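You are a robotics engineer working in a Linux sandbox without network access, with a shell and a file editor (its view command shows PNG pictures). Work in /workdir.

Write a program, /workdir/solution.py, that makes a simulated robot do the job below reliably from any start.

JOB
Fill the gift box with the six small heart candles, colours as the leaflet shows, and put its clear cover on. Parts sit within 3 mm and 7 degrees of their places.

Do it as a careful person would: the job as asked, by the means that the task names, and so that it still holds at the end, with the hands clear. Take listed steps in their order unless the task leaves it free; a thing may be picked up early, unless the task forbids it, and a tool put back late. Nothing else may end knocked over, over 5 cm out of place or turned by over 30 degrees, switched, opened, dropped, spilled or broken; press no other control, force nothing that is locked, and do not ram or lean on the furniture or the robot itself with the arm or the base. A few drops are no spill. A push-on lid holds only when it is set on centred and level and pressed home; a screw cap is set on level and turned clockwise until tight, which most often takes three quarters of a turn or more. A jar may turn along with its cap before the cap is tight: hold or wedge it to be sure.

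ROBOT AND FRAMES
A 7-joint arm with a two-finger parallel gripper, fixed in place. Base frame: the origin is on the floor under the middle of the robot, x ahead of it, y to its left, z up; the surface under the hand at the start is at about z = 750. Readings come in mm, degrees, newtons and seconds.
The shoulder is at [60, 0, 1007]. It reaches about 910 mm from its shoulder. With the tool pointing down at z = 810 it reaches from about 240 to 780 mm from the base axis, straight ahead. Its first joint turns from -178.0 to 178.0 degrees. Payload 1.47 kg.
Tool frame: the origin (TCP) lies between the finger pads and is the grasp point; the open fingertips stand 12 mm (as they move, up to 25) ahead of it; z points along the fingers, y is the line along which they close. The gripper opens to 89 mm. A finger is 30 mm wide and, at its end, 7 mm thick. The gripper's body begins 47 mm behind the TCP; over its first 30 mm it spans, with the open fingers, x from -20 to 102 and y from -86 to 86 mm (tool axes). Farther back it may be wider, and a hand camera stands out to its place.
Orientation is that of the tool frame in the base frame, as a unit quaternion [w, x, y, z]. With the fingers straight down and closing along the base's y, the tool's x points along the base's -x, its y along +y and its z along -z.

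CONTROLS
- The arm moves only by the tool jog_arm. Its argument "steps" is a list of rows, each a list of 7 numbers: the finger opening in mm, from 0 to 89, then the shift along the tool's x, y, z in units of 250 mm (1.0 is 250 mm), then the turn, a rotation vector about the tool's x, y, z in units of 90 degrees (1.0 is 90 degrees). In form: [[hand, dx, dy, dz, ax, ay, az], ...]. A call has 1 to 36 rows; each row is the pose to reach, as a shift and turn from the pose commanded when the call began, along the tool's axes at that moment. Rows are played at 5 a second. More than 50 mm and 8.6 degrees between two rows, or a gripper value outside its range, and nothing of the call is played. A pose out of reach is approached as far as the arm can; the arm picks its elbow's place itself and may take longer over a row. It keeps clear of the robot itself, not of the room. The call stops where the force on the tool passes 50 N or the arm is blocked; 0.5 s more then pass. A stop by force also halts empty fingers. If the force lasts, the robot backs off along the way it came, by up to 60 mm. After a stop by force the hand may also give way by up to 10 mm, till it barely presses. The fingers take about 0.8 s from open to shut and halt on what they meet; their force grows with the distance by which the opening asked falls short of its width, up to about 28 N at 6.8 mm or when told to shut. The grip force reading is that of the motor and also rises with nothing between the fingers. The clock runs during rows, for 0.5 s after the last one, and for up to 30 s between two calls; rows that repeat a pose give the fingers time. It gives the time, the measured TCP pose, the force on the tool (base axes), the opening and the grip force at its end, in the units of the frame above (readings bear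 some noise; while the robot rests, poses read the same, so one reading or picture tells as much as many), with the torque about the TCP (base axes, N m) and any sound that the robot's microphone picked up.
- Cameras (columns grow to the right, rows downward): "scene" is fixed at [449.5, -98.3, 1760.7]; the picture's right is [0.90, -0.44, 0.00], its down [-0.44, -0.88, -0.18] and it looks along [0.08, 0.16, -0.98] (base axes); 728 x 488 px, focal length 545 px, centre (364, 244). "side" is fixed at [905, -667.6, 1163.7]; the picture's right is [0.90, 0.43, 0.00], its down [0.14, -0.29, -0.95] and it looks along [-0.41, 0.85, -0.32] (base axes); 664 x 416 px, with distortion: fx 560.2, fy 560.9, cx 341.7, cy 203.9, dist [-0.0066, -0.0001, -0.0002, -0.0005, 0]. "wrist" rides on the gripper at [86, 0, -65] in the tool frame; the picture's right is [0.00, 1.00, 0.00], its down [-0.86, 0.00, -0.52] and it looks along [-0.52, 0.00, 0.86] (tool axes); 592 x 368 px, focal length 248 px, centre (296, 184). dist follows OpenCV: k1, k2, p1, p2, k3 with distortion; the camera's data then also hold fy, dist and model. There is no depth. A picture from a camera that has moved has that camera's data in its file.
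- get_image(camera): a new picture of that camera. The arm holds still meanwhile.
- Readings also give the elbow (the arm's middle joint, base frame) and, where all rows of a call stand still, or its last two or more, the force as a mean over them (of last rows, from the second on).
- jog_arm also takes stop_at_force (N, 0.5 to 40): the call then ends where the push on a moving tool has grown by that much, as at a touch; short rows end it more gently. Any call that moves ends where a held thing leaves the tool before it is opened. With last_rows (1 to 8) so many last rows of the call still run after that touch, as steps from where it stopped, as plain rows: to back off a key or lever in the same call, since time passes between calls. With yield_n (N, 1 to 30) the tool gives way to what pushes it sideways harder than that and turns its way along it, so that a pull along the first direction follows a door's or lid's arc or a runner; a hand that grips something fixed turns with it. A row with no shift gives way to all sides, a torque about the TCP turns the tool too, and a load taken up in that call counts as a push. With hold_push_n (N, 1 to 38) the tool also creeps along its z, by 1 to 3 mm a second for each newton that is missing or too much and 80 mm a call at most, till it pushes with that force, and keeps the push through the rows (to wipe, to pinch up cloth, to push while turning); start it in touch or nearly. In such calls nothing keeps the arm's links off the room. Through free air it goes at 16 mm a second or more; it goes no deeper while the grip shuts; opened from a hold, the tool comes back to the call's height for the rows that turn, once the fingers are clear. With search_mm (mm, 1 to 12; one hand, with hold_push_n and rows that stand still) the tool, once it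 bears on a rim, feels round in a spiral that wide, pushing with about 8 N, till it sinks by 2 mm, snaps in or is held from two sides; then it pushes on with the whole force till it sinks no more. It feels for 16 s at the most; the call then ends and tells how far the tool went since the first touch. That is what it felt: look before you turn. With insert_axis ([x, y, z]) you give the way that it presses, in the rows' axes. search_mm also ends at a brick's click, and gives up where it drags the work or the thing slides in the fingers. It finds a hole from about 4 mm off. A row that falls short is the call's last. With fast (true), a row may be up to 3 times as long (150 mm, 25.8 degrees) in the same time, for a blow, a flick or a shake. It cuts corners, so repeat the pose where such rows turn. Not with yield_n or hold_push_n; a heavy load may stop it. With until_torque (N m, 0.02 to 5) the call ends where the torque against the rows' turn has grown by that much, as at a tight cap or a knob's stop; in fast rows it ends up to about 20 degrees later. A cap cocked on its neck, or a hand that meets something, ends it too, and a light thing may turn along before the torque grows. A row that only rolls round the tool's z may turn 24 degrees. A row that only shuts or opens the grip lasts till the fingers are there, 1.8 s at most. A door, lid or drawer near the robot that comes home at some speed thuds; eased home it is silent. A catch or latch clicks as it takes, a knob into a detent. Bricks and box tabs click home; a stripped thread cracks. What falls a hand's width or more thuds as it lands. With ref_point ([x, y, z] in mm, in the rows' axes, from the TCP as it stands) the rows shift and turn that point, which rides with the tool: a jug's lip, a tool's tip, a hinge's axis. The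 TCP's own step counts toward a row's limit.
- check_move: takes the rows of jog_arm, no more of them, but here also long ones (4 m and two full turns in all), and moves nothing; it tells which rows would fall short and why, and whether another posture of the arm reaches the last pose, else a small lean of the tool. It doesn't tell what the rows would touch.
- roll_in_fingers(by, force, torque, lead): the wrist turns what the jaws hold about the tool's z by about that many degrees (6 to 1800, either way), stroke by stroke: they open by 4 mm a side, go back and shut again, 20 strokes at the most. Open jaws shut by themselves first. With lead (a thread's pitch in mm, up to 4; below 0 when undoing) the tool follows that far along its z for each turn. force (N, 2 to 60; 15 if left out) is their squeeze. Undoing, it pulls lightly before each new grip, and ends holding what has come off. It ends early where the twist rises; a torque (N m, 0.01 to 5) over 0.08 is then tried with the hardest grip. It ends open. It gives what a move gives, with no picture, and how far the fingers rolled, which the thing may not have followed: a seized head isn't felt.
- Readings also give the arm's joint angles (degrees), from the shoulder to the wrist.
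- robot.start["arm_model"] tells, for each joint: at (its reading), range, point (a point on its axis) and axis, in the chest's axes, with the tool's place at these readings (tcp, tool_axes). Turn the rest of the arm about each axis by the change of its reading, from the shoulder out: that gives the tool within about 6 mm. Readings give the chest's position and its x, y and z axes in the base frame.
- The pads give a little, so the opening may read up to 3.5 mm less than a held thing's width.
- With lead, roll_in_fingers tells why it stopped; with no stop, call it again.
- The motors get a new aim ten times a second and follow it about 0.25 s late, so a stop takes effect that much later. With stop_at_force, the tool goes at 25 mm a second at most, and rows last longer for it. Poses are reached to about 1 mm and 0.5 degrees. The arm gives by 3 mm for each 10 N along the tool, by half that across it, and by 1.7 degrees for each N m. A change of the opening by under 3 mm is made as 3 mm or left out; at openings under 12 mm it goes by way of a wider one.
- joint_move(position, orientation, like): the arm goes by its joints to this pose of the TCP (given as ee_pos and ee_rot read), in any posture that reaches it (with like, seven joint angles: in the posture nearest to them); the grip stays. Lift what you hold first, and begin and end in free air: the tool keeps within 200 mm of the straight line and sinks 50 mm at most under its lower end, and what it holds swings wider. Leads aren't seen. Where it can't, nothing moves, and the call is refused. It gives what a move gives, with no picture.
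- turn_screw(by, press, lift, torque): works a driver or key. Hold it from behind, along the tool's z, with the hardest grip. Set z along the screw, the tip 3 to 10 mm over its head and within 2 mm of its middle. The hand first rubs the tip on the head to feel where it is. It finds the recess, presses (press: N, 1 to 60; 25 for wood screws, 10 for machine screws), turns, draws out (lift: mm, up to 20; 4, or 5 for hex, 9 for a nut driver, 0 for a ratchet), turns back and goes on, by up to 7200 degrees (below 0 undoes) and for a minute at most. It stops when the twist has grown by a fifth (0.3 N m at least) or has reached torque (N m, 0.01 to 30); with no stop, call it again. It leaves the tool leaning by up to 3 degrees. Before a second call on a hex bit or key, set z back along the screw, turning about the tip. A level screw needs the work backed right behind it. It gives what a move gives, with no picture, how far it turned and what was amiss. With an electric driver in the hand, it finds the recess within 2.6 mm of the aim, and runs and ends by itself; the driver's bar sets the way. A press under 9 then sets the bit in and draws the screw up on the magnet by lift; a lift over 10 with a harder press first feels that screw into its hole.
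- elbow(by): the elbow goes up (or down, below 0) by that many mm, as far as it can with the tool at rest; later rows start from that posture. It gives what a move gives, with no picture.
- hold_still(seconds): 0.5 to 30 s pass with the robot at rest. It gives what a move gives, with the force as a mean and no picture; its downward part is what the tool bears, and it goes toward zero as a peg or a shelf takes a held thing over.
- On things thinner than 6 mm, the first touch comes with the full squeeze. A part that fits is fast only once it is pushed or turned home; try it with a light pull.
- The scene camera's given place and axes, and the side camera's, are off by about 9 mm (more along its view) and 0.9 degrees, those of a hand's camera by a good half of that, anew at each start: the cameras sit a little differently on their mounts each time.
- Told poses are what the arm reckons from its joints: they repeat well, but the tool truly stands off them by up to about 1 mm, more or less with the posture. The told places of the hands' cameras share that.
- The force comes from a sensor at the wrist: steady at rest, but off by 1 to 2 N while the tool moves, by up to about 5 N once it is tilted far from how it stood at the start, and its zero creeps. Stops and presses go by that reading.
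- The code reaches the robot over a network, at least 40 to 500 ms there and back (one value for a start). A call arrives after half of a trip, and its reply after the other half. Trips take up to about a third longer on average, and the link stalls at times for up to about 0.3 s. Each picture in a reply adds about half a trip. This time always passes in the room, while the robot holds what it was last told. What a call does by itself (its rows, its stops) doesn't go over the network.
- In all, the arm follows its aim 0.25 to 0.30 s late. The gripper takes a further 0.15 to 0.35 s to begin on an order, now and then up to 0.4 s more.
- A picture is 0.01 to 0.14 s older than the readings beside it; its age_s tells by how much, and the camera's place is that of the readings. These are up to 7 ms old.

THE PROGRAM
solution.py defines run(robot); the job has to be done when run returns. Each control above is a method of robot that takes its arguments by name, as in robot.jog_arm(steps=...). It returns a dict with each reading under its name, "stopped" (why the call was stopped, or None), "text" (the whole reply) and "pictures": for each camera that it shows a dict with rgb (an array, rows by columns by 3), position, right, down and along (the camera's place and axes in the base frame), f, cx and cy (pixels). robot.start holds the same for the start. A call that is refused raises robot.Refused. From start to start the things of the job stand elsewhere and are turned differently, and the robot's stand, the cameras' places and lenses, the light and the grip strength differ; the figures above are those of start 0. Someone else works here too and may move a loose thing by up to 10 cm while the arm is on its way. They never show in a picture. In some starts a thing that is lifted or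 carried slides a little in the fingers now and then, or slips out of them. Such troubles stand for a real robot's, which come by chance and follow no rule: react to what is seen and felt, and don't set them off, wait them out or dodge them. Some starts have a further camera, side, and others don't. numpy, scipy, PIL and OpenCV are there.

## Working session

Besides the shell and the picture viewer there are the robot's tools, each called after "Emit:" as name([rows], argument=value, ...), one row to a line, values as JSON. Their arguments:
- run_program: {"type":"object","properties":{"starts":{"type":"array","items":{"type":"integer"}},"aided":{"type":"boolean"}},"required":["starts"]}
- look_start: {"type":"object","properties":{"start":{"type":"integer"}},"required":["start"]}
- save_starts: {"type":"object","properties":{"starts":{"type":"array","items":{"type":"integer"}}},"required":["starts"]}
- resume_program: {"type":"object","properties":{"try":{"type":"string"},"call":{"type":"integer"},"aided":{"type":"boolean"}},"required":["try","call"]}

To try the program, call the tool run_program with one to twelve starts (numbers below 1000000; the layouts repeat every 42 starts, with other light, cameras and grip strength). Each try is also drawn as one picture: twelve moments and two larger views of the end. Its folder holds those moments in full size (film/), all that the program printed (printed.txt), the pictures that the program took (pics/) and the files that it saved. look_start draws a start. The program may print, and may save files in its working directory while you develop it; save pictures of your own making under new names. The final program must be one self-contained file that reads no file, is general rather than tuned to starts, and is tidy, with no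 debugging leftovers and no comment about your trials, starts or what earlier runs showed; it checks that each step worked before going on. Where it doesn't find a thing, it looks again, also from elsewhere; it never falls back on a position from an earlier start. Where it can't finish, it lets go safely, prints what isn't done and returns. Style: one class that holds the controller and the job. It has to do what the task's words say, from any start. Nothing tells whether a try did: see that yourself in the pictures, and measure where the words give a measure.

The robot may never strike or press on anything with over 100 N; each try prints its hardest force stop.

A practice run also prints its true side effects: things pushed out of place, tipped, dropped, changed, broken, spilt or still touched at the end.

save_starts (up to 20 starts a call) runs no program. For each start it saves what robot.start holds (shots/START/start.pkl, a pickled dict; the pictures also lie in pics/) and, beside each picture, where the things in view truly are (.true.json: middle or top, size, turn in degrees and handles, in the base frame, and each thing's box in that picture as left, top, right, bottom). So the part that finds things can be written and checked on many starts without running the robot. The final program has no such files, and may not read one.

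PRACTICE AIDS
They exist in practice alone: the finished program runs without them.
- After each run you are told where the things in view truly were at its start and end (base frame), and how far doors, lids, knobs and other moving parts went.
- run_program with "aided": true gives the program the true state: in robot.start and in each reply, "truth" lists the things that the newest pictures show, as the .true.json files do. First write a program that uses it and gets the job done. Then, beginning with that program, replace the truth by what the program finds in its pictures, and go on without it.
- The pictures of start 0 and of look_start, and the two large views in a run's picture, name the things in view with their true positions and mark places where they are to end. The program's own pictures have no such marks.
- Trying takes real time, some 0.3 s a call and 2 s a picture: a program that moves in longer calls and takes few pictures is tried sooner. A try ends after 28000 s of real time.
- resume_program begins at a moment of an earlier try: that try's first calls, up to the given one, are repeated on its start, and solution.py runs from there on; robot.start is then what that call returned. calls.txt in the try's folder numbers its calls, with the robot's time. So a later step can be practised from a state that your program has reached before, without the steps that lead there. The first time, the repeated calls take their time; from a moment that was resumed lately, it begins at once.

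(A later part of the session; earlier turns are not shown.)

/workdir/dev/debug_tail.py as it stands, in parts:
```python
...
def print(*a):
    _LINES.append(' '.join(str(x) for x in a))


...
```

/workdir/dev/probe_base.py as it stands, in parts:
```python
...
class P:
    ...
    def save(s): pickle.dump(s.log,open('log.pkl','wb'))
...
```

Emit:
run_program(starts=[840001,840004,840008,840011,840014,840017,840020,840023,840026,840029,840034,840036], aided=false)

```text
start 840001: the program ran to its end; ended at 306 s after 188 calls; force stops 0; side effects: none; picture: runs/032_start840001/film.png
truly, at the start (base frame, mm): heart gift box middle [698.0, 209.0, 759.0], turned -45.0 degrees; small red heart candle middle [458.0, 361.0, 762.0], turned 87.0 degrees; small purple heart candle middle [532.0, 432.0, 762.0], turned -127.0 degrees; small teal heart candle middle [507.0, 292.0, 762.0], turned -125.0 degrees; small teal heart candle middle [537.0, 143.0, 762.0], turned -89.0 degrees; small red heart candle middle [593.0, 497.0, 762.0], turned 3.0 degrees; small purple heart candle middle [603.0, 356.0, 762.0], turned -103.0 degrees; clear gift box cover middle [808.0, 8.0, 780.0], turned 46.0 degrees; toy frog middle [565.0, 640.0, 814.0], turned -59.0 degrees
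truly, at the end (base frame, mm): heart gift box middle [699.0, 209.0, 759.0], turned -45.0 degrees; small red heart candle middle [672.0, 281.0, 771.0], turned -43.0 degrees; small purple heart candle middle [721.0, 232.0, 771.0], turned -44.0 degrees; small teal heart candle middle [771.0, 183.0, 771.0], turned -44.0 degrees; small teal heart candle middle [624.0, 233.0, 771.0], turned -45.0 degrees; small red heart candle middle [673.0, 184.0, 771.0], turned -45.0 degrees; small purple heart candle middle [724.0, 134.0, 771.0], turned -44.0 degrees; clear gift box cover middle [699.0, 209.0, 785.0], turned -45.0 degrees
The leaflet shows red, purple, teal behind teal, red, purple
Setback with the teal candle: it slipped out of the fingers
The box is filled and its cover is on.

start 840004: the program ran to its end; ended at 269 s after 154 calls; force stops 0; side effects: none; picture: runs/032_start840004/film.png
truly, at the start (base frame, mm): heart gift box middle [639.0, 170.0, 759.0], turned -39.0 degrees; small red heart candle middle [501.0, 113.0, 762.0], turned 47.0 degrees; small purple heart candle middle [476.0, 257.0, 762.0], turned -29.0 degrees; small teal heart candle middle [373.0, 214.0, 762.0], turned 103.0 degrees; small teal heart candle middle [567.0, 38.0, 762.0], turned -12.0 degrees; small red heart candle middle [590.0, 405.0, 762.0], turned 148.0 degrees; small purple heart candle middle [464.0, 396.0, 762.0], turned -32.0 degrees; clear gift box cover middle [764.0, -35.0, 780.0], turned 52.0 degrees; toy frog middle [530.0, 605.0, 814.0], turned -59.0 degrees; gift box leaflet middle [870.0, 245.0, 883.0], turned -45.0 degrees; toy owl middle [573.0, 646.0, 846.0], turned -59.0 degrees; toy mouse middle [498.0, 645.0, 803.0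], turned -59.0 degrees
truly, at the end (base frame, mm): heart gift box middle [640.0, 171.0, 759.0], turned -39.0 degrees; small red heart candle middle [606.0, 240.0, 771.0], turned -39.0 degrees; small purple heart candle middle [673.0, 100.0, 771.0], turned -39.0 degrees; small teal heart candle middle [563.0, 188.0, 771.0], turned -38.0 degrees; small teal heart candle middle [716.0, 153.0, 771.0], turned -39.0 degrees; small red heart candle middle [618.0, 144.0, 771.0], turned -39.0 degrees; small purple heart candle middle [660.0, 196.0, 771.0], turned -38.0 degrees; clear gift box cover middle [640.0, 171.0, 785.0], turned -39.0 degrees
The leaflet shows red, purple, teal behind teal, red, purple
The box is filled and its cover is on.

start 840008: the program ran to its end; ended at 270 s after 156 calls; force stops 0; side effects: none; picture: runs/032_start840008/film.png
truly, at the start (base frame, mm): heart gift box middle [626.0, 21.0, 759.0], turned -51.0 degrees; small red heart candle middle [410.0, 34.0, 762.0], turned -110.0 degrees; small purple heart candle middle [485.0, 277.0, 762.0], turned -111.0 degrees; small teal heart candle middle [374.0, 146.0, 762.0], turned 23.0 degrees; small teal heart candle middle [597.0, 289.0, 762.0], turned 63.0 degrees; small red heart candle middle [542.0, 213.0, 762.0], turned 109.0 degrees; small purple heart candle middle [470.0, 171.0, 762.0], turned 1.0 degrees; clear gift box cover middle [782.0, -178.0, 780.0], turned -141.0 degrees; toy crab middle [440.0, 547.0, 797.0], turned -53.0 degrees; toy mouse middle [498.0, 504.0, 803.0], turned -59.0 degrees; toy lamb middle [414.0, 573.0, 796.0], turned -53.0 degrees; toy frog middle [529.0, 463.0, 814.0], turned -59.0 degrees; pink bauble middle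 [336.0, 591.0, 785.0], turned -45.0 degrees; toy duck middle [475.0, 529.0, 792.0], turned -53.0 degrees; bright pink case lid middle [369.0, 646.0, 847.0], turned to 0.0 degrees (shut 0.0, open 170.0); toy chick middle [505.0, 573.0, 847.0], turned -59.0 degrees
truly, at the end (base frame, mm): heart gift box middle [625.0, 23.0, 759.0], turned -52.0 degrees; small red heart candle middle [597.0, 1.0, 771.0], turned -52.0 degrees; small purple heart candle middle [650.0, 44.0, 771.0], turned -52.0 degrees; small teal heart candle middle [553.0, 56.0, 771.0], turned -51.0 degrees; small teal heart candle middle [694.0, -10.0, 771.0], turned -51.0 degrees; small red heart candle middle [607.0, 99.0, 771.0], turned -52.0 degrees; small purple heart candle middle [640.0, -54.0, 771.0], turned -51.0 degrees; clear gift box cover middle [625.0, 23.0, 785.0], turned -52.0 degrees; gift box leaflet middle [860.0, 101.0, 883.0], turned -48.0 degrees
truly, parts that move: bright pink case lid turns from 0 (shut) to 170 (open) degrees: 0 at the start, 0 to 0 on the way, 0 at the end
The leaflet shows red, purple, teal behind teal, red, purple
The box is filled and its cover is on.

start 840011: the program ran to its end; ended at 234 s after 150 calls; force stops 0; side effects: none; picture: runs/032_start840011/film.png
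truly, at the start (base frame, mm): heart gift box middle [626.0, 16.0, 759.0], turned -136.0 degrees; small red heart candle middle [467.0, 174.0, 762.0], turned 54.0 degrees; small purple heart candle middle [615.0, 183.0, 762.0], turned -38.0 degrees; small teal heart candle middle [556.0, 300.0, 762.0], turned -126.0 degrees; small teal heart candle middle [624.0, 387.0, 762.0], turned -157.0 degrees; small red heart candle middle [514.0, 95.0, 762.0], turned -108.0 degrees; small purple heart candle middle [490.0, 343.0, 762.0], turned -39.0 degrees; clear gift box cover middle [781.0, -75.0, 780.0], turned 42.0 degrees
truly, at the end (base frame, mm): heart gift box middle [626.0, 16.0, 759.0], turned -136.0 degrees; small red heart candle middle [601.0, 41.0, 771.0], turned -136.0 degrees; small purple heart candle middle [649.0, -8.0, 771.0], turned -136.0 degrees; small teal heart candle middle [599.0, -57.0, 771.0], turned -136.0 degrees; small teal heart candle middle [652.0, 90.0, 771.0], turned -137.0 degrees; small red heart candle middle [699.0, 41.0, 771.0], turned -136.0 degrees; small purple heart candle middle [551.0, -8.0, 771.0], turned -136.0 degrees; clear gift box cover middle [626.0, 16.0, 785.0], turned -135.0 degrees; gift box leaflet middle [854.0, 193.0, 883.0], turned -45.0 degrees
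The leaflet shows red, purple, teal behind teal, red, purple
The box is filled and its cover is on.

start 840014: the program ran to its end; ended at 228 s after 151 calls; force stops 0; side effects: none; picture: runs/032_start840014/film.png
truly, at the start (base frame, mm): heart gift box middle [657.0, 158.0, 759.0], turned -44.0 degrees; small red heart candle middle [436.0, 142.0, 762.0], turned 56.0 degrees; small purple heart candle middle [558.0, 425.0, 762.0], turned -72.0 degrees; small teal heart candle middle [413.0, 256.0, 762.0], turned -74.0 degrees; small teal heart candle middle [527.0, 99.0, 762.0], turned 27.0 degrees; small red heart candle middle [579.0, 20.0, 762.0], turned 82.0 degrees; small purple heart candle middle [545.0, 309.0, 762.0], turned -73.0 degrees; clear gift box cover middle [814.0, -58.0, 780.0], turned 45.0 degrees
truly, at the end (base frame, mm): heart gift box middle [656.0, 159.0, 759.0], turned -45.0 degrees; small red heart candle middle [630.0, 134.0, 771.0], turned -44.0 degrees; small purple heart candle middle [678.0, 183.0, 771.0], turned -45.0 degrees; small teal heart candle middle [580.0, 183.0, 771.0], turned -45.0 degrees; small teal heart candle middle [729.0, 133.0, 771.0], turned -45.0 degrees; small red heart candle middle [629.0, 232.0, 771.0], turned -43.0 degrees; small purple heart candle middle [680.0, 85.0, 771.0], turned -46.0 degrees; clear gift box cover middle [656.0, 159.0, 785.0], turned -45.0 degrees
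The leaflet shows red, purple, teal behind teal, red, purple
The box is filled and its cover is on.

start 840017: the program ran to its end; ended at 377 s after 219 calls; force stops 0; side effects: none; picture: runs/032_start840017/film.png
truly, at the start (base frame, mm): heart gift box middle [724.0, 32.0, 759.0], turned -44.0 degrees; small red heart candle middle [540.0, 107.0, 762.0], turned 136.0 degrees; small purple heart candle middle [633.0, 331.0, 762.0], turned -105.0 degrees; small teal heart candle middle [675.0, -117.0, 762.0], turned 78.0 degrees; small teal heart candle middle [527.0, -22.0, 762.0], turned -136.0 degrees; small red heart candle middle [541.0, 232.0, 762.0], turned -27.0 degrees; small purple heart candle middle [454.0, 136.0, 762.0], turned -159.0 degrees; clear gift box cover middle [836.0, -167.0, 780.0], turned 42.0 degrees; pink bauble middle [406.0, 591.0, 785.0], turned -45.0 degrees; bright pink case lid middle [439.0, 646.0, 847.0], turned to 0.0 degrees (shut 0.0, open 170.0); toy crab middle [510.0, 548.0, 797.0], turned -53.0 degrees; toy lamb middle [485.0, 573.0, 796.0], turned -53.0 degrees; clear craft case lid middle [382.0, 652.0, 820.0], turned to -0.0 degrees (shut 0.0, open 170.0); bright pink case middle [448.0, 655.0, 846.0], turned -45.0 degrees; toy mouse middle [568.0, 504.0, 803.0], turned -59.0 degrees; clear craft case middle [391.0, 661.0, 820.0], turned -45.0 degrees
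truly, at the end (base frame, mm): heart gift box middle [725.0, 33.0, 759.0], turned -44.0 degrees; small red heart candle middle [697.0, 104.0, 771.0], turned -42.0 degrees; small purple heart candle middle [748.0, 57.0, 771.0], turned -43.0 degrees; small teal heart candle middle [650.0, 56.0, 771.0], turned -43.0 degrees; small teal heart candle middle [799.0, 9.0, 771.0], turned -43.0 degrees; small red heart candle middle [700.0, 7.0, 771.0], turned -43.0 degrees; small purple heart candle middle [751.0, -41.0, 771.0], turned -45.0 degrees; clear gift box cover middle [725.0, 33.0, 785.0], turned -44.0 degrees
truly, parts that move: bright pink case lid turns from 0 (shut) to 170 (open) degrees: 0 at the start, 0 to 0 on the way, 0 at the end; clear craft case lid turns from 0 (shut) to 170 (open) degrees: -0 at the start, -0 to -0 on the way, -0 at the end
The leaflet shows red, purple, teal behind teal, red, purple
Setback with the red candle: it slipped out of the fingers
Setback with the cover: it slipped out of the fingers
Setback with the cover: it slipped out of the fingers
The box is filled and its cover is on.

start 840020: the program ran to its end; ended at 264 s after 168 calls; force stops 0; side effects: none; picture: runs/032_start840020/film.png
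truly, at the start (base frame, mm): heart gift box middle [658.0, 110.0, 759.0], turned 58.0 degrees; small red heart candle middle [448.0, 126.0, 762.0], turned 62.0 degrees; small purple heart candle middle [516.0, 382.0, 762.0], turned -107.0 degrees; small teal heart candle middle [497.0, 207.0, 762.0], turned -48.0 degrees; small teal heart candle middle [405.0, 265.0, 762.0], turned -76.0 degrees; small red heart candle middle [639.0, 368.0, 762.0], turned 168.0 degrees; small purple heart candle middle [566.0, 249.0, 762.0], turned -6.0 degrees; clear gift box cover middle [792.0, -30.0, 780.0], turned 45.0 degrees
truly, at the end (base frame, mm): heart gift box middle [660.0, 111.0, 759.0], turned 58.0 degrees; small red heart candle middle [690.0, 93.0, 771.0], turned 57.0 degrees; small purple heart candle middle [632.0, 129.0, 771.0], turned 59.0 degrees; small teal heart candle middle [670.0, 188.0, 771.0], turned 58.0 degrees; small teal heart candle middle [653.0, 33.0, 771.0], turned 58.0 degrees; small red heart candle middle [594.0, 70.0, 771.0], turned 58.0 degrees; small purple heart candle middle [728.0, 151.0, 771.0], turned 58.0 degrees; clear gift box cover middle [659.0, 111.0, 785.0], turned 57.0 degrees
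The leaflet shows red, purple, teal behind teal, red, purple
The box is filled and its cover is on.

start 840023: the program ran to its end; ended at 427 s after 249 calls; force stops 0; side effects: none; picture: runs/032_start840023/film.png
truly, at the start (base frame, mm): heart gift box middle [729.0, 28.0, 759.0], turned -46.0 degrees; small red heart candle middle [564.0, 144.0, 762.0], turned 69.0 degrees; small purple heart candle middle [624.0, 313.0, 762.0], turned -28.0 degrees; small teal heart candle middle [502.0, 55.0, 762.0], turned -132.0 degrees; small teal heart candle middle [493.0, 214.0, 762.0], turned 117.0 degrees; small red heart candle middle [602.0, -46.0, 762.0], turned -137.0 degrees; small purple heart candle middle [648.0, 229.0, 762.0], turned -167.0 degrees; clear gift box cover middle [843.0, -158.0, 780.0], turned 43.0 degrees; toy frog middle [600.0, 463.0, 814.0], turned -59.0 degrees; toy mouse middle [568.0, 504.0, 803.0], turned -59.0 degrees; toy owl middle [644.0, 504.0, 846.0], turned -59.0 degrees; toy pig middle [609.0, 538.0, 847.0], turned -59.0 degrees; toy duck middle [546.0, 529.0, 792.0], turned -53.0 degrees; toy crab middle [510.0, 548.0, 797.0], turned -53.0 degrees; toy chick middle [575.0, 573.0, 847.0], turned -59.0 degrees; clear display stand middle [571.0, 538.0, 783.0], turned -45.0 degrees
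truly, at the end (base frame, mm): heart gift box middle [729.0, 29.0, 759.0], turned -46.0 degrees; small red heart candle middle [704.0, 102.0, 771.0], turned -45.0 degrees; small purple heart candle middle [752.0, 51.0, 771.0], turned -46.0 degrees; small teal heart candle middle [801.0, 1.0, 771.0], turned -46.0 degrees; small teal heart candle middle [655.0, 54.0, 771.0], turned -46.0 degrees; small red heart candle middle [704.0, 4.0, 771.0], turned -46.0 degrees; small purple heart candle middle [752.0, -46.0, 771.0], turned -46.0 degrees; clear gift box cover middle [729.0, 29.0, 785.0], turned -46.0 degrees
The leaflet shows red, purple, teal behind teal, red, purple
Setback with the teal candle: it did not go into its place
Setback with the teal candle: it slipped out of the fingers
The box is filled and its cover is on.

start 840026: the program ran to its end; ended at 266 s after 169 calls; force stops 0; side effects: none; picture: runs/032_start840026/film.png
truly, at the start (base frame, mm): heart gift box middle [692.0, 61.0, 759.0], turned -47.0 degrees; small red heart candle middle [660.0, -103.0, 762.0], turned -55.0 degrees; small purple heart candle middle [564.0, 282.0, 762.0], turned 133.0 degrees; small teal heart candle middle [538.0, 12.0, 762.0], turned 40.0 degrees; small teal heart candle middle [514.0, 160.0, 762.0], turned -119.0 degrees; small red heart candle middle [643.0, 245.0, 762.0], turned -64.0 degrees; small purple heart candle middle [442.0, 202.0, 762.0], turned -178.0 degrees; clear gift box cover middle [832.0, -100.0, 780.0], turned 45.0 degrees
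truly, at the end (base frame, mm): heart gift box middle [692.0, 62.0, 759.0], turned -46.0 degrees; small red heart candle middle [668.0, 135.0, 771.0], turned -45.0 degrees; small purple heart candle middle [716.0, 84.0, 771.0], turned -45.0 degrees; small teal heart candle middle [764.0, 33.0, 771.0], turned -46.0 degrees; small teal heart candle middle [618.0, 87.0, 771.0], turned -47.0 degrees; small red heart candle middle [667.0, 37.0, 771.0], turned -46.0 degrees; small purple heart candle middle [715.0, -14.0, 771.0], turned -47.0 degrees; clear gift box cover middle [692.0, 61.0, 785.0], turned -47.0 degrees
The leaflet shows red, purple, teal behind teal, red, purple
The box is filled and its cover is on.

start 840029: the program ran to its end; ended at 263 s after 155 calls; force stops 0; side effects: none; picture: runs/032_start840029/film.png
truly, at the start (base frame, mm): heart gift box middle [606.0, 140.0, 759.0], turned -45.0 degrees; small red heart candle middle [525.0, 341.0, 762.0], turned -117.0 degrees; small purple heart candle middle [302.0, 203.0, 762.0], turned -29.0 degrees; small teal heart candle middle [467.0, 82.0, 762.0], turned 1.0 degrees; small teal heart candle middle [555.0, 417.0, 762.0], turned -50.0 degrees; small red heart candle middle [454.0, 274.0, 762.0], turned -2.0 degrees; small purple heart candle middle [374.0, 173.0, 762.0], turned -55.0 degrees; clear gift box cover middle [730.0, -64.0, 780.0], turned 44.0 degrees
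truly, at the end (base frame, mm): heart gift box middle [608.0, 141.0, 759.0], turned -45.0 degrees; small red heart candle middle [582.0, 115.0, 771.0], turned -44.0 degrees; small purple heart candle middle [631.0, 164.0, 771.0], turned -43.0 degrees; small teal heart candle middle [681.0, 114.0, 771.0], turned -44.0 degrees; small teal heart candle middle [533.0, 165.0, 771.0], turned -45.0 degrees; small red heart candle middle [581.0, 213.0, 771.0], turned -44.0 degrees; small purple heart candle middle [632.0, 67.0, 771.0], turned -46.0 degrees; clear gift box cover middle [608.0, 140.0, 785.0], turned -45.0 degrees; gift box leaflet middle [822.0, 212.0, 883.0], turned -43.0 degrees
The leaflet shows red, purple, teal behind teal, red, purple
The box is filled and its cover is on.

start 840034: the program ran to its end; ended at 501 s after 293 calls; force stops 0; side effects: none; picture: runs/032_start840034/film.png
truly, at the start (base frame, mm): heart gift box middle [690.0, 65.0, 759.0], turned -48.0 degrees; small red heart candle middle [507.0, 59.0, 762.0], turned -12.0 degrees; small purple heart candle middle [600.0, -44.0, 762.0], turned 67.0 degrees; small teal heart candle middle [454.0, 112.0, 762.0], turned -41.0 degrees; small teal heart candle middle [520.0, 221.0, 762.0], turned 87.0 degrees; small red heart candle middle [704.0, 288.0, 762.0], turned -116.0 degrees; small purple heart candle middle [638.0, 358.0, 762.0], turned 116.0 degrees; clear gift box cover middle [820.0, -133.0, 780.0], turned 60.0 degrees; toy frog middle [600.0, 463.0, 814.0], turned -59.0 degrees
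truly, at the end (base frame, mm): heart gift box middle [690.0, 66.0, 759.0], turned -48.0 degrees; small red heart candle middle [666.0, 139.0, 771.0], turned -46.0 degrees; small purple heart candle middle [714.0, 88.0, 771.0], turned -47.0 degrees; small teal heart candle middle [616.0, 93.0, 771.0], turned -48.0 degrees; small teal heart candle middle [761.0, 35.0, 771.0], turned -47.0 degrees; small red heart candle middle [663.0, 42.0, 771.0], turned -49.0 degrees; small purple heart candle middle [710.0, -10.0, 771.0], turned -46.0 degrees; clear gift box cover middle [690.0, 66.0, 785.0], turned -48.0 degrees
The leaflet shows red, purple, teal behind teal, red, purple
Setback with the teal candle: it is not in the fingers as meant
Setback with the teal candle: it is not in the fingers as meant
Setback with the teal candle: it is not in the fingers as meant
The box is filled and its cover is on.

start 840036: the program ran to its end; ended at 246 s after 155 calls; force stops 0; side effects: none; picture: runs/032_start840036/film.png
truly, at the start (base frame, mm): heart gift box middle [547.0, 74.0, 759.0], turned -134.0 degrees; small red heart candle middle [484.0, 197.0, 762.0], turned 32.0 degrees; small purple heart candle middle [474.0, 358.0, 762.0], turned -147.0 degrees; small teal heart candle middle [558.0, 273.0, 762.0], turned 101.0 degrees; small teal heart candle middle [399.0, 241.0, 762.0], turned 157.0 degrees; small red heart candle middle [584.0, 367.0, 762.0], turned 18.0 degrees; small purple heart candle middle [551.0, 462.0, 762.0], turned 151.0 degrees; clear gift box cover middle [724.0, -41.0, 780.0], turned -154.0 degrees
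truly, at the end (base frame, mm): heart gift box middle [547.0, 74.0, 759.0], turned -133.0 degrees; small red heart candle middle [521.0, 98.0, 771.0], turned -133.0 degrees; small purple heart candle middle [570.0, 53.0, 771.0], turned -134.0 degrees; small teal heart candle middle [523.0, 0.0, 771.0], turned -133.0 degrees; small teal heart candle middle [569.0, 150.0, 771.0], turned -131.0 degrees; small red heart candle middle [618.0, 103.0, 771.0], turned -133.0 degrees; small purple heart candle middle [473.0, 48.0, 771.0], turned -133.0 degrees; clear gift box cover middle [547.0, 74.0, 785.0], turned -133.0 degrees; gift box leaflet middle [835.0, 210.0, 883.0], turned -45.0 degrees
The leaflet shows red, purple, teal behind teal, red, purple
Setback with the purple candle: it slipped out of the fingers
The box is filled and its cover is on.
```

```bash
cd /workdir && cat > dev/measure.py <<'E'
import numpy as np
D={
840001:"699 209 -45|r 672 281 -43|p 721 232 -44|t 771 183 -44|t 624 233 -45|r 673 184 -45|p 724 134 -44|c 699 209 -45",
840004:"640 171 -39|r 606 240 -39|p 673 100 -39|t 563 188 -38|t 716 153 -39|r 618 144 -39|p 660 196 -38|c 640 171 -39",
840008:"625 23 -52|r 597 1 -52|p 650 44 -52|t 553 56 -51|t 694 -10 -51|r 607 99 -52|p 640 -54 -51|c 625 23 -52",
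840011:"626 16 -136|r 601 41 -136|p 649 -8 -136|t 599 -57 -136|t 652 90 -137|r 699 41 -136|p 551 -8 -136|c 626 16 -135",
840014:"656 159 -45|r 630 134 -44|p 678 183 -45|t 580 183 -45|t 729 133 -45|r 629 232 -43|p 680 85 -46|c 656 159 -45",
840017:"725 33 -44|r 697 104 -42|p 748 57 -43|t 650 56 -43|t 799 9 -43|r 700 7 -43|p 751 -41 -45|c 725 33 -44",
840020:"660 111 58|r 690 93 57|p 632 129 59|t 670 188 58|t 653 33 58|r 594 70 58|p 728 151 58|c 659 111 57",
840023:"729 29 -46|r 704 102 -45|p 752 51 -46|t 801 1 -46|t 655 54 -46|r 704 4 -46|p 752 -46 -46|c 729 29 -46",
840026:"692 62 -46|r 668 135 -45|p 716 84 -45|t 764 33 -46|t 618 87 -47|r 667 37 -46|p 715 -14 -47|c 692 61 -47",
840029:"608 141 -45|r 582 115 -44|p 631 164 -43|t 681 114 -44|t 533 165 -45|r 581 213 -44|p 632 67 -46|c 608 140 -45",
840034:"690 66 -48|r 666 139 -46|p 714 88 -47|t 616 93 -48|t 761 35 -47|r 663 42 -49|p 710 -10 -46|c 690 66 -48",
840036:"547 74 -133|r 521 98 -133|p 570 53 -134|t 523 0 -133|t 569 150 -131|r 618 103 -133|p 473 48 -133|c 547 74 -133"}
P=np.array([(x,y) for y in (32.8,-35.2) for x in (-70,0,70)])
for s,t in D.items():
    a=t.split('|'); bx,by,ba=map(float,a[0].split()); c,si=np.cos(np.radians(ba)),np.sin(np.radians(ba))
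    plan=['?']*6; e=[]; an=[]
    for q in a[1:]:
        k,*v=q.split(); x,y,w=map(float,v); p=np.array([c*(x-bx)+si*(y-by),-si*(x-bx)+c*(y-by)])
        if k=='c': cov=(np.linalg.norm(p),abs(w-ba)); continue
        d=np.linalg.norm(P-p,axis=1); plan[d.argmin()]=k; e.append(d.min()); an.append(abs(w-ba))
    print(s,''.join(plan),'candles max %.1f mm %.0f deg'%(max(e),max(an)),'cover %.1f mm %.0f deg'%cov)
E
python3 dev/measure.py; cmp solution.py runs/032_start840034/solution.py && echo unchanged
```

```text
840001 rpttrp candles max 1.2 mm 2 deg cover 0.0 mm 0 deg
840004 rpttrp candles max 1.1 mm 1 deg cover 0.0 mm 0 deg
840008 rpttrp candles max 2.0 mm 1 deg cover 0.0 mm 0 deg
840011 rpttrp candles max 1.0 mm 1 deg cover 0.0 mm 1 deg
840014 rpttrp candles max 1.7 mm 2 deg cover 0.0 mm 0 deg
840017 rpttrp candles max 1.3 mm 2 deg cover 0.0 mm 0 deg
840020 rpttrp candles max 1.5 mm 1 deg cover 1.0 mm 1 deg
840023 rpttrp candles max 1.0 mm 1 deg cover 0.0 mm 0 deg
840026 rpttrp candles max 1.4 mm 1 deg cover 1.0 mm 1 deg
840029 rpttrp candles max 1.6 mm 2 deg cover 1.0 mm 0 deg
840034 rpttrp candles max 1.8 mm 2 deg cover 0.0 mm 0 deg
840036 rpttrp candles max 1.7 mm 2 deg cover 0.0 mm 0 deg
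unchanged
```

View /workdir/runs/032_start840034/film.png

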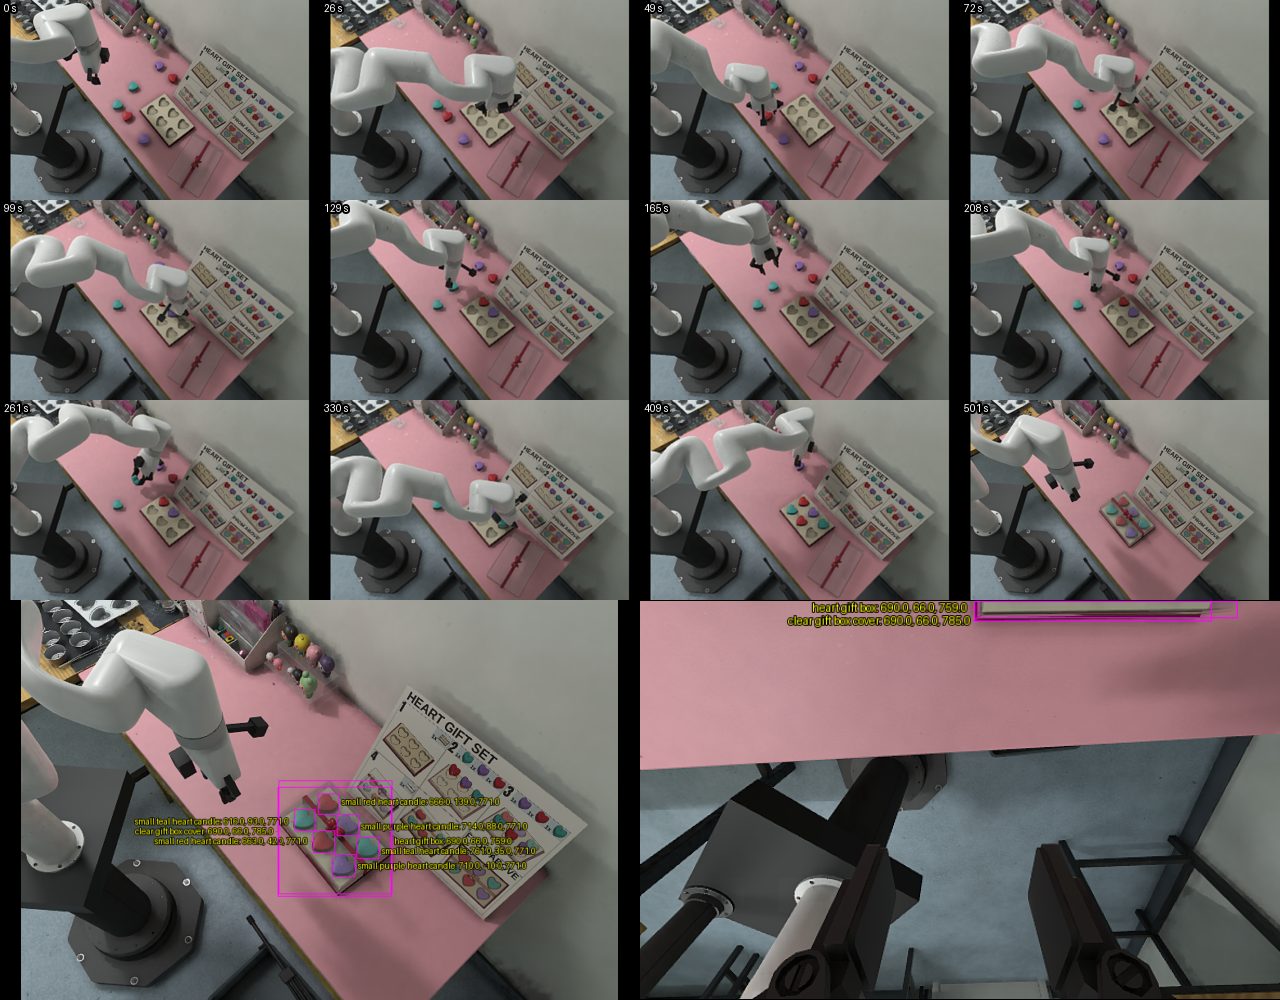

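```bash
cd /workdir && grep -n -B32 -A14 'not in the fingers as meant' solution.py | head -150; grep -n -E 'ATTEMPTS|TRIES|range\([0-9]+\)' solution.py | head -30; awk '$2>115 && $2<275' runs/032_start840034/calls.txt | grep get_image | tr '\n' ';'
```

```text
1214-    # ---- Handling ----
1215-
1216-    def approach(self, grip):
1217-        """Brings the open hand over a thing; tells whether it lies there as thought."""
1218-        thing, expected = grip.thing, grip.thing.pose
1219-        self.opening = grip.opening
1220-        self.travel(raised(expected @ grip.pose, HOVER))
1221-        view = self.observe()
1222-        if not any(other is thing and other.sure for other in self.known(thing.kind)):
1223-            return False
1224-        pose = self.fit(thing.kind, expected, [view], SETTLED, 4) if thing.askew else thing.pose
1225-        if self.support(view, thing.kind, pose) < (0.3 if thing.askew else 0.5):
1226-            self.doubt(thing)
1227-        elif thing is not self.cover and not thing.askew and self.wick(view, thing.kind, pose) < 0:
1228-            self.enter_askew(thing, capsized(pose))
1229-        else:
1230-            return within(pose, expected, 5, 8)
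1231-        return False
1232-
1233-    def pick(self, grip):
1234-        thing, pose = grip.thing, grip.thing.pose
1235-        slack = 2 if thing.askew else 1
1236-        self.shift(raised(pose @ grip.pose, 28))
1237-        if self.lower(pose @ grip.pose, 6) > 2.5 * slack:
1238-            raise RuntimeError("the fingers met something on their way down")
1239-        self.set_fingers(grip.width - 16)
1240-        if abs(self.state["grip_width"] - grip.width) > 4 * slack:
1241-            raise RuntimeError("the fingers did not close on it")
1242-        view = self.look()
1243-        if not thing.askew:
1244-            pose = self.fit(thing.kind, pose, [view], FLAT)
1245-            if grip.rest is None and not self.fits(view, thing.kind, pose):
1246:                raise RuntimeError("it is not in the fingers as meant")
1247-        thing.taken = thing.in_hand = inv(view.hand) @ pose
1248-        self.held = thing
1249-        self.forget(thing)
1250-        self.shift(raised(self.hand, 25 * slack))
1251-
1252-    def held_pose(self, view):
1253-        """How the held thing lies in the fingers; its last pose stands unless another fits clearly better."""
1254-        thing, grip = self.held, inv(self.held.in_hand)
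1255-        pivot = pose_of(*carried(grip, np.array([[0, 0, -18.0]]))[0], yaw_of(grip))
1256-        poses = [view.hand @ thing.in_hand]
1257-        poses += [self.fit(thing.kind, raised(poses[0], -by), [view], LOOSE, 5, pivot) for by in (0, 5, 10)]
1258-        scores = np.array([self.support(view, thing.kind, pose) for pose in poses])
1259-        if scores.max() < 0.6:
1260-            raise RuntimeError("it has shifted too far in the fingers")
802:        for _ in range(10):
1093:        for attempt in range(3):
1094:            for turn in range(4):
1289:        for _ in range(16):
1390:        for _ in range(24):
69 115.5 s get_image;71 118.0 s get_image;73 121.0 s get_image;75 125.5 s get_image;77 128.9 s get_image;81 134.8 s get_image;86 141.1 s get_image;88 145.4 s get_image;90 150.0 s get_image;92 152.4 s get_image;94 156.9 s get_image;97 165.1 s get_image;99 173.6 s get_image;103 179.4 s get_image;109 189.2 s get_image;111 191.6 s get_image;113 196.0 s get_image;115 200.1 s get_image;119 205.8 s get_image;124 212.8 s get_image;126 217.3 s get_image;128 220.8 s get_image;132 226.5 s get_image;137 233.0 s get_image;139 237.7 s get_image;141 242.4 s get_image;143 247.2 s get_image;147 253.0 s get_image;154 268.3 s get_image;156 270.6 s get_image;
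```

```bash
cd /workdir && sed -n 1300,1425p solution.py; grep -n -A16 'def fits' solution.py; grep -n -A28 'def support' solution.py; python3 - <<'E'
from PIL import Image, ImageDraw
import glob
d='/workdir/runs/032_start840034/pics/'
ns=[77,81,99,103,115,119,128,132,143,147,154,156]
W=Image.new('RGB',(592*3,368*4))
for i,n in enumerate(ns):
    f=glob.glob(d+f'{n:03d}_*.png')[0]; im=Image.open(f).convert('RGB').resize((592,368)); ImageDraw.Draw(im).text((5,5),str(n),fill='yellow'); W.paste(im,(i%3*592,i//3*368))
W.save('/workdir/dev/v/m840034.png')
E
```

```text
                self.travel(raised(goal, depth + 18) @ grasp)
            elif aside > 3 or angle > 3 or pose[2, 3] > goal[2, 3] + depth + 13:
                self.shift(raised(goal, max(pose[2, 3] - goal[2, 3], depth + 9)) @ grasp)
                self.shift(raised(goal, depth + 8) @ grasp)
            else:
                self.shift(raised(goal, depth + 4) @ grasp)
                if self.lower(raised(goal, -3) @ grasp, 3, 2) - 3 < depth / 2 - 1:
                    return self.release()
                self.shift(raised(self.hand, 8))
                touches += 1
                if touches == len(NUDGES):
                    break
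        raise RuntimeError("it did not go into its place")

    def sits(self, view, place):
        pose = self.fit(place.kind, self.goal(place), [view], FLAT, 3)
        return self.box.sure and self.fits(view, place.kind, pose) and within(pose, self.goal(place), 2.6, 6)

    def verify(self, places):
        """Looks whether the parts sit in these places; one that is not seen to counts as loose again."""
        view = self.observe()
        for yaw in (None, -70, 70, "done"):
            places = [place for place in places if not self.sits(view, place)]
            if places and yaw != "done":
                self.visit(np.mean([self.goal(place)[:3, 3] for place in places], 0), 220, yaw)
                view = self.observe()
        for place in places:
            print(f"The {self.name(place.kind)} is not seen to sit in its place.")
            place.filled = False
            self.expect(self.cover if place is self.seat else self.thing(place.kind), self.goal(place))

    def let_go(self):
        """Puts down whatever is held, on a free place if one is in reach, and lifts the open hand."""
        with suppress(*self.troubles):
            if self.held:
                self.back_off()
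        if self.held:
            terrain, grip = self.terrain(self.held), inv(self.held.in_hand)
            rests = self.resting_places(self.held.kind, terrain, self.hand[:3, 3])
            cost = self.grip_cost(rests @ grip, self.state["grip_width"] + 7, terrain)
            cost += norm(rests[:, :3, 3] - self.hand[:3, 3], axis=1) / 100
            for k in np.argsort(cost)[:3]:
                with suppress(*self.troubles):
                    if self.held and np.isfinite(cost[k]):
                        self.put_down(rests[k])
        with suppress(*self.troubles):
            if self.held:
                self.lower(raised(self.hand, TABLE + 25 - self.hand[2, 3]), 4)
                self.release()
        with suppress(*self.troubles):
            self.set_fingers(max(self.state["grip_width"] + 8, self.opening))
            self.back_off()

    @contextmanager
    def recovery(self, kind):
        """Turns a trouble with a thing into a setback: the hand lets go, and what lies near it is in doubt."""
        try:
            yield
        except self.troubles as trouble:
            print(f"Setback with the {self.name(kind)}: {trouble}")
            self.setbacks += 1
            self.let_go()
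            for thing in self.known(kind):
                if apart(thing.pose, self.hand)[0] < 250 or thing.askew:
                    self.doubt(thing)

    # ---- The job ----

    def advance(self, place):
        """Takes a part one step toward its place: into it, or to where it can be gripped for it."""
        things = self.locate(place.kind)
        if not self.box.sure and not any(thing.askew for thing in things):
            return self.locate("box")
        for thing in things:
            if within(thing.pose, self.goal(place), 2.6, 6):
                place.filled = True
                return self.forget(thing)
        grip = self.choose(things, self.goal(place))
        if not self.approach(grip):
            return
        self.pick(grip)
        if grip.rest is not None:
            return self.put_down(grip.rest)
        self.insert(place)
        place.filled = True
        self.verify([place])

    def fill(self, place):
        """Works on a place until its part sits there or the setbacks become too many."""
        setbacks = 0
        for _ in range(24):
            if place.filled or setbacks == 8:
                return
            try:
                self.advance(place)
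            except self.troubles as trouble:
                print(f"Setback with the {self.name(place.kind)}: {trouble}")
                setbacks += 1
                self.let_go()
                for thing in self.known(place.kind):
                    if apart(thing.pose, self.hand)[0] < 250 or thing.askew:
                        self.doubt(thing)

    def work(self):
        try:
            self.prepare()
            for pocket in self.pockets:
                self.fill(pocket)
            self.verify(self.filled)
            for pocket in self.pockets:
                self.fill(pocket)
            if len(self.filled) == len(POCKETS):
                self.fill(self.seat)
        except self.troubles as trouble:
            print(f"Stopped: {trouble}")
            self.let_go()
        with suppress(*self.troubles):
            self.rise_clear()
        if self.seat.filled:
            print("The box is filled and its cover is on.")
        else:
            print(f"Not done: {len(POCKETS) - len(self.filled)} of the candles, and the cover.")


def run(robot):
    GiftBoxJob(robot).work()
443:    def fits(self, view, kind, pose):
444-        return self.support(view, kind, pose) > (0.6 if kind in COLOURS else 0.5)
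445-
446-    @staticmethod
447-    def distinct(found, count, angle):
448-        """The first poses of a search that are turned well apart."""
449-        poses = []
450-        for _, pose in found:
451-            if len(poses) < count and all(apart(pose, other)[1] > angle for other in poses):
452-                poses.append(pose)
453-        return poses
454-
455-    def find(self, view, kind, near, span, rough=False):
456-        """The pose of a thing that stands on the table within span of near, or None. Only in a rough search
457-        may its outline fail to fit."""
458-        step, turn = (3, 12) if kind in COLOURS else (5, 4) if kind == "cover" else (7, 6)
459-        mark, view = self.mark(kind)[0], self.without(view, kind, [], 0) if kind == "cover" else view
439:    def support(self, view, kind, pose):
440-        seen = [self.match(view, part, pose @ place, 2) for part, place in self.parts(kind)]
441-        return np.mean([part.support for part in seen if part.sight > 0.25] or [0])
442-
443-    def fits(self, view, kind, pose):
444-        return self.support(view, kind, pose) > (0.6 if kind in COLOURS else 0.5)
445-
446-    @staticmethod
447-    def distinct(found, count, angle):
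448-        """The first poses of a search that are turned well apart."""
449-        poses = []
450-        for _, pose in found:
451-            if len(poses) < count and all(apart(pose, other)[1] > angle for other in poses):
452-                poses.append(pose)
453-        return poses
454-
455-    def find(self, view, kind, near, span, rough=False):
456-        """The pose of a thing that stands on the table within span of near, or None. Only in a rough search
457-        may its outline fail to fit."""
458-        step, turn = (3, 12) if kind in COLOURS else (5, 4) if kind == "cover" else (7, 6)
459-        mark, view = self.mark(kind)[0], self.without(view, kind, [], 0) if kind == "cover" else view
460-        turns = pose_of(yaw=np.arange(0, 180 if kind in ("box", "cover") else 360, turn))
461-        found = self.search([view], kind, lattice(np.r_[near[:2], TABLE] + mark, span, 0, step), turns)
462-        poses, free = [], rough and view.wrist and kind == "box"
463-        for pose, rise in product(self.distinct(found, 3 if kind in COLOURS else 1, 70),
464-                                  range(-16, 17, 8) if free else [0]):
465-            turns = pose_of(yaw=yaw_of(pose) + turn * np.linspace(-1, 1, 5))
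466-            places = lattice(pose[:3, 3] + mark + (0, 0, rise), step + abs(rise), 0, step / 2)
467-            for score, pose in self.search([view], kind, places, turns)[:1]:Traceback (most recent call last):
  File "<stdin>", line 7, in <module>
IndexError: list index out of range
```

View /workdir/dev/v/m840034.png

```text
The path /workdir/dev/v/m840034.png does not exist. Please provide a valid path.
```

```bash
cd /workdir && grep -n -E 'recovery|setbacks|contextmanager' solution.py; ls runs/032_start840034/pics/*.png | xargs -n1 basename | tr '\n' ' '
```

```text
7:from contextlib import contextmanager, suppress
183:        self.calibrated, self.setbacks = False, 0
1045:            with self.recovery("box"):
1054:            with self.recovery("leaflet"):
1353:    @contextmanager
1354:    def recovery(self, kind):
1360:            self.setbacks += 1
1388:        """Works on a place until its part sits there or the setbacks become too many."""
1389:        setbacks = 0
1391:            if place.filled or setbacks == 8:
1397:                setbacks += 1
000_scene.png 000_side.png 000_wrist.png 002_scene.png 006_wrist.png 009_wrist.png 011_wrist.png 014_wrist.png 016_wrist.png 021_wrist.png 025_wrist.png 027_wrist.png 032_wrist.png 036_wrist.png 040_wrist.png 044_wrist.png 049_wrist.png 055_wrist.png 058_wrist.png 063_wrist.png 067_wrist.png 070_wrist.png 076_wrist.png 079_wrist.png 081_wrist.png 084_wrist.png 086_wrist.png 088_wrist.png 091_wrist.png 093_wrist.png 096_wrist.png 100_wrist.png 106_wrist.png 109_wrist.png 111_wrist.png 113_wrist.png 116_wrist.png 119_wrist.png 122_wrist.png 127_wrist.png 134_wrist.png 136_wrist.png 139_wrist.png 141_wrist.png 145_wrist.png 151_wrist.png 153_wrist.png 156_wrist.png 160_wrist.png 166_wrist.png 168_wrist.png 170_wrist.png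 173_wrist.png 177_wrist.png 185_wrist.png 187_wrist.png 189_wrist.png 193_wrist.png 195_wrist.png 200_wrist.png 206_wrist.png 209_wrist.png 211_wrist.png 213_wrist.png 217_wrist.png 221_wrist.png 224_wrist.png 229_wrist.png 231_wrist.png 236_wrist.png 239_wrist.png 242_wrist.png 247_wrist.png 250_wrist.png 254_wrist.png 259_wrist.png 263_wrist.png 266_wrist.png 271_wrist.png 276_wrist.png 280_wrist.png 284_wrist.png 287_wrist.png 293_wrist.png 294_wrist.png 296_wrist.png 298_wrist.png 300_wrist.png 304_wrist.png 312_wrist.png 314_wrist.png 316_wrist.png 318_wrist.png 323_wrist.png 326_wrist.png 329_wrist.png 334_wrist.png 
```

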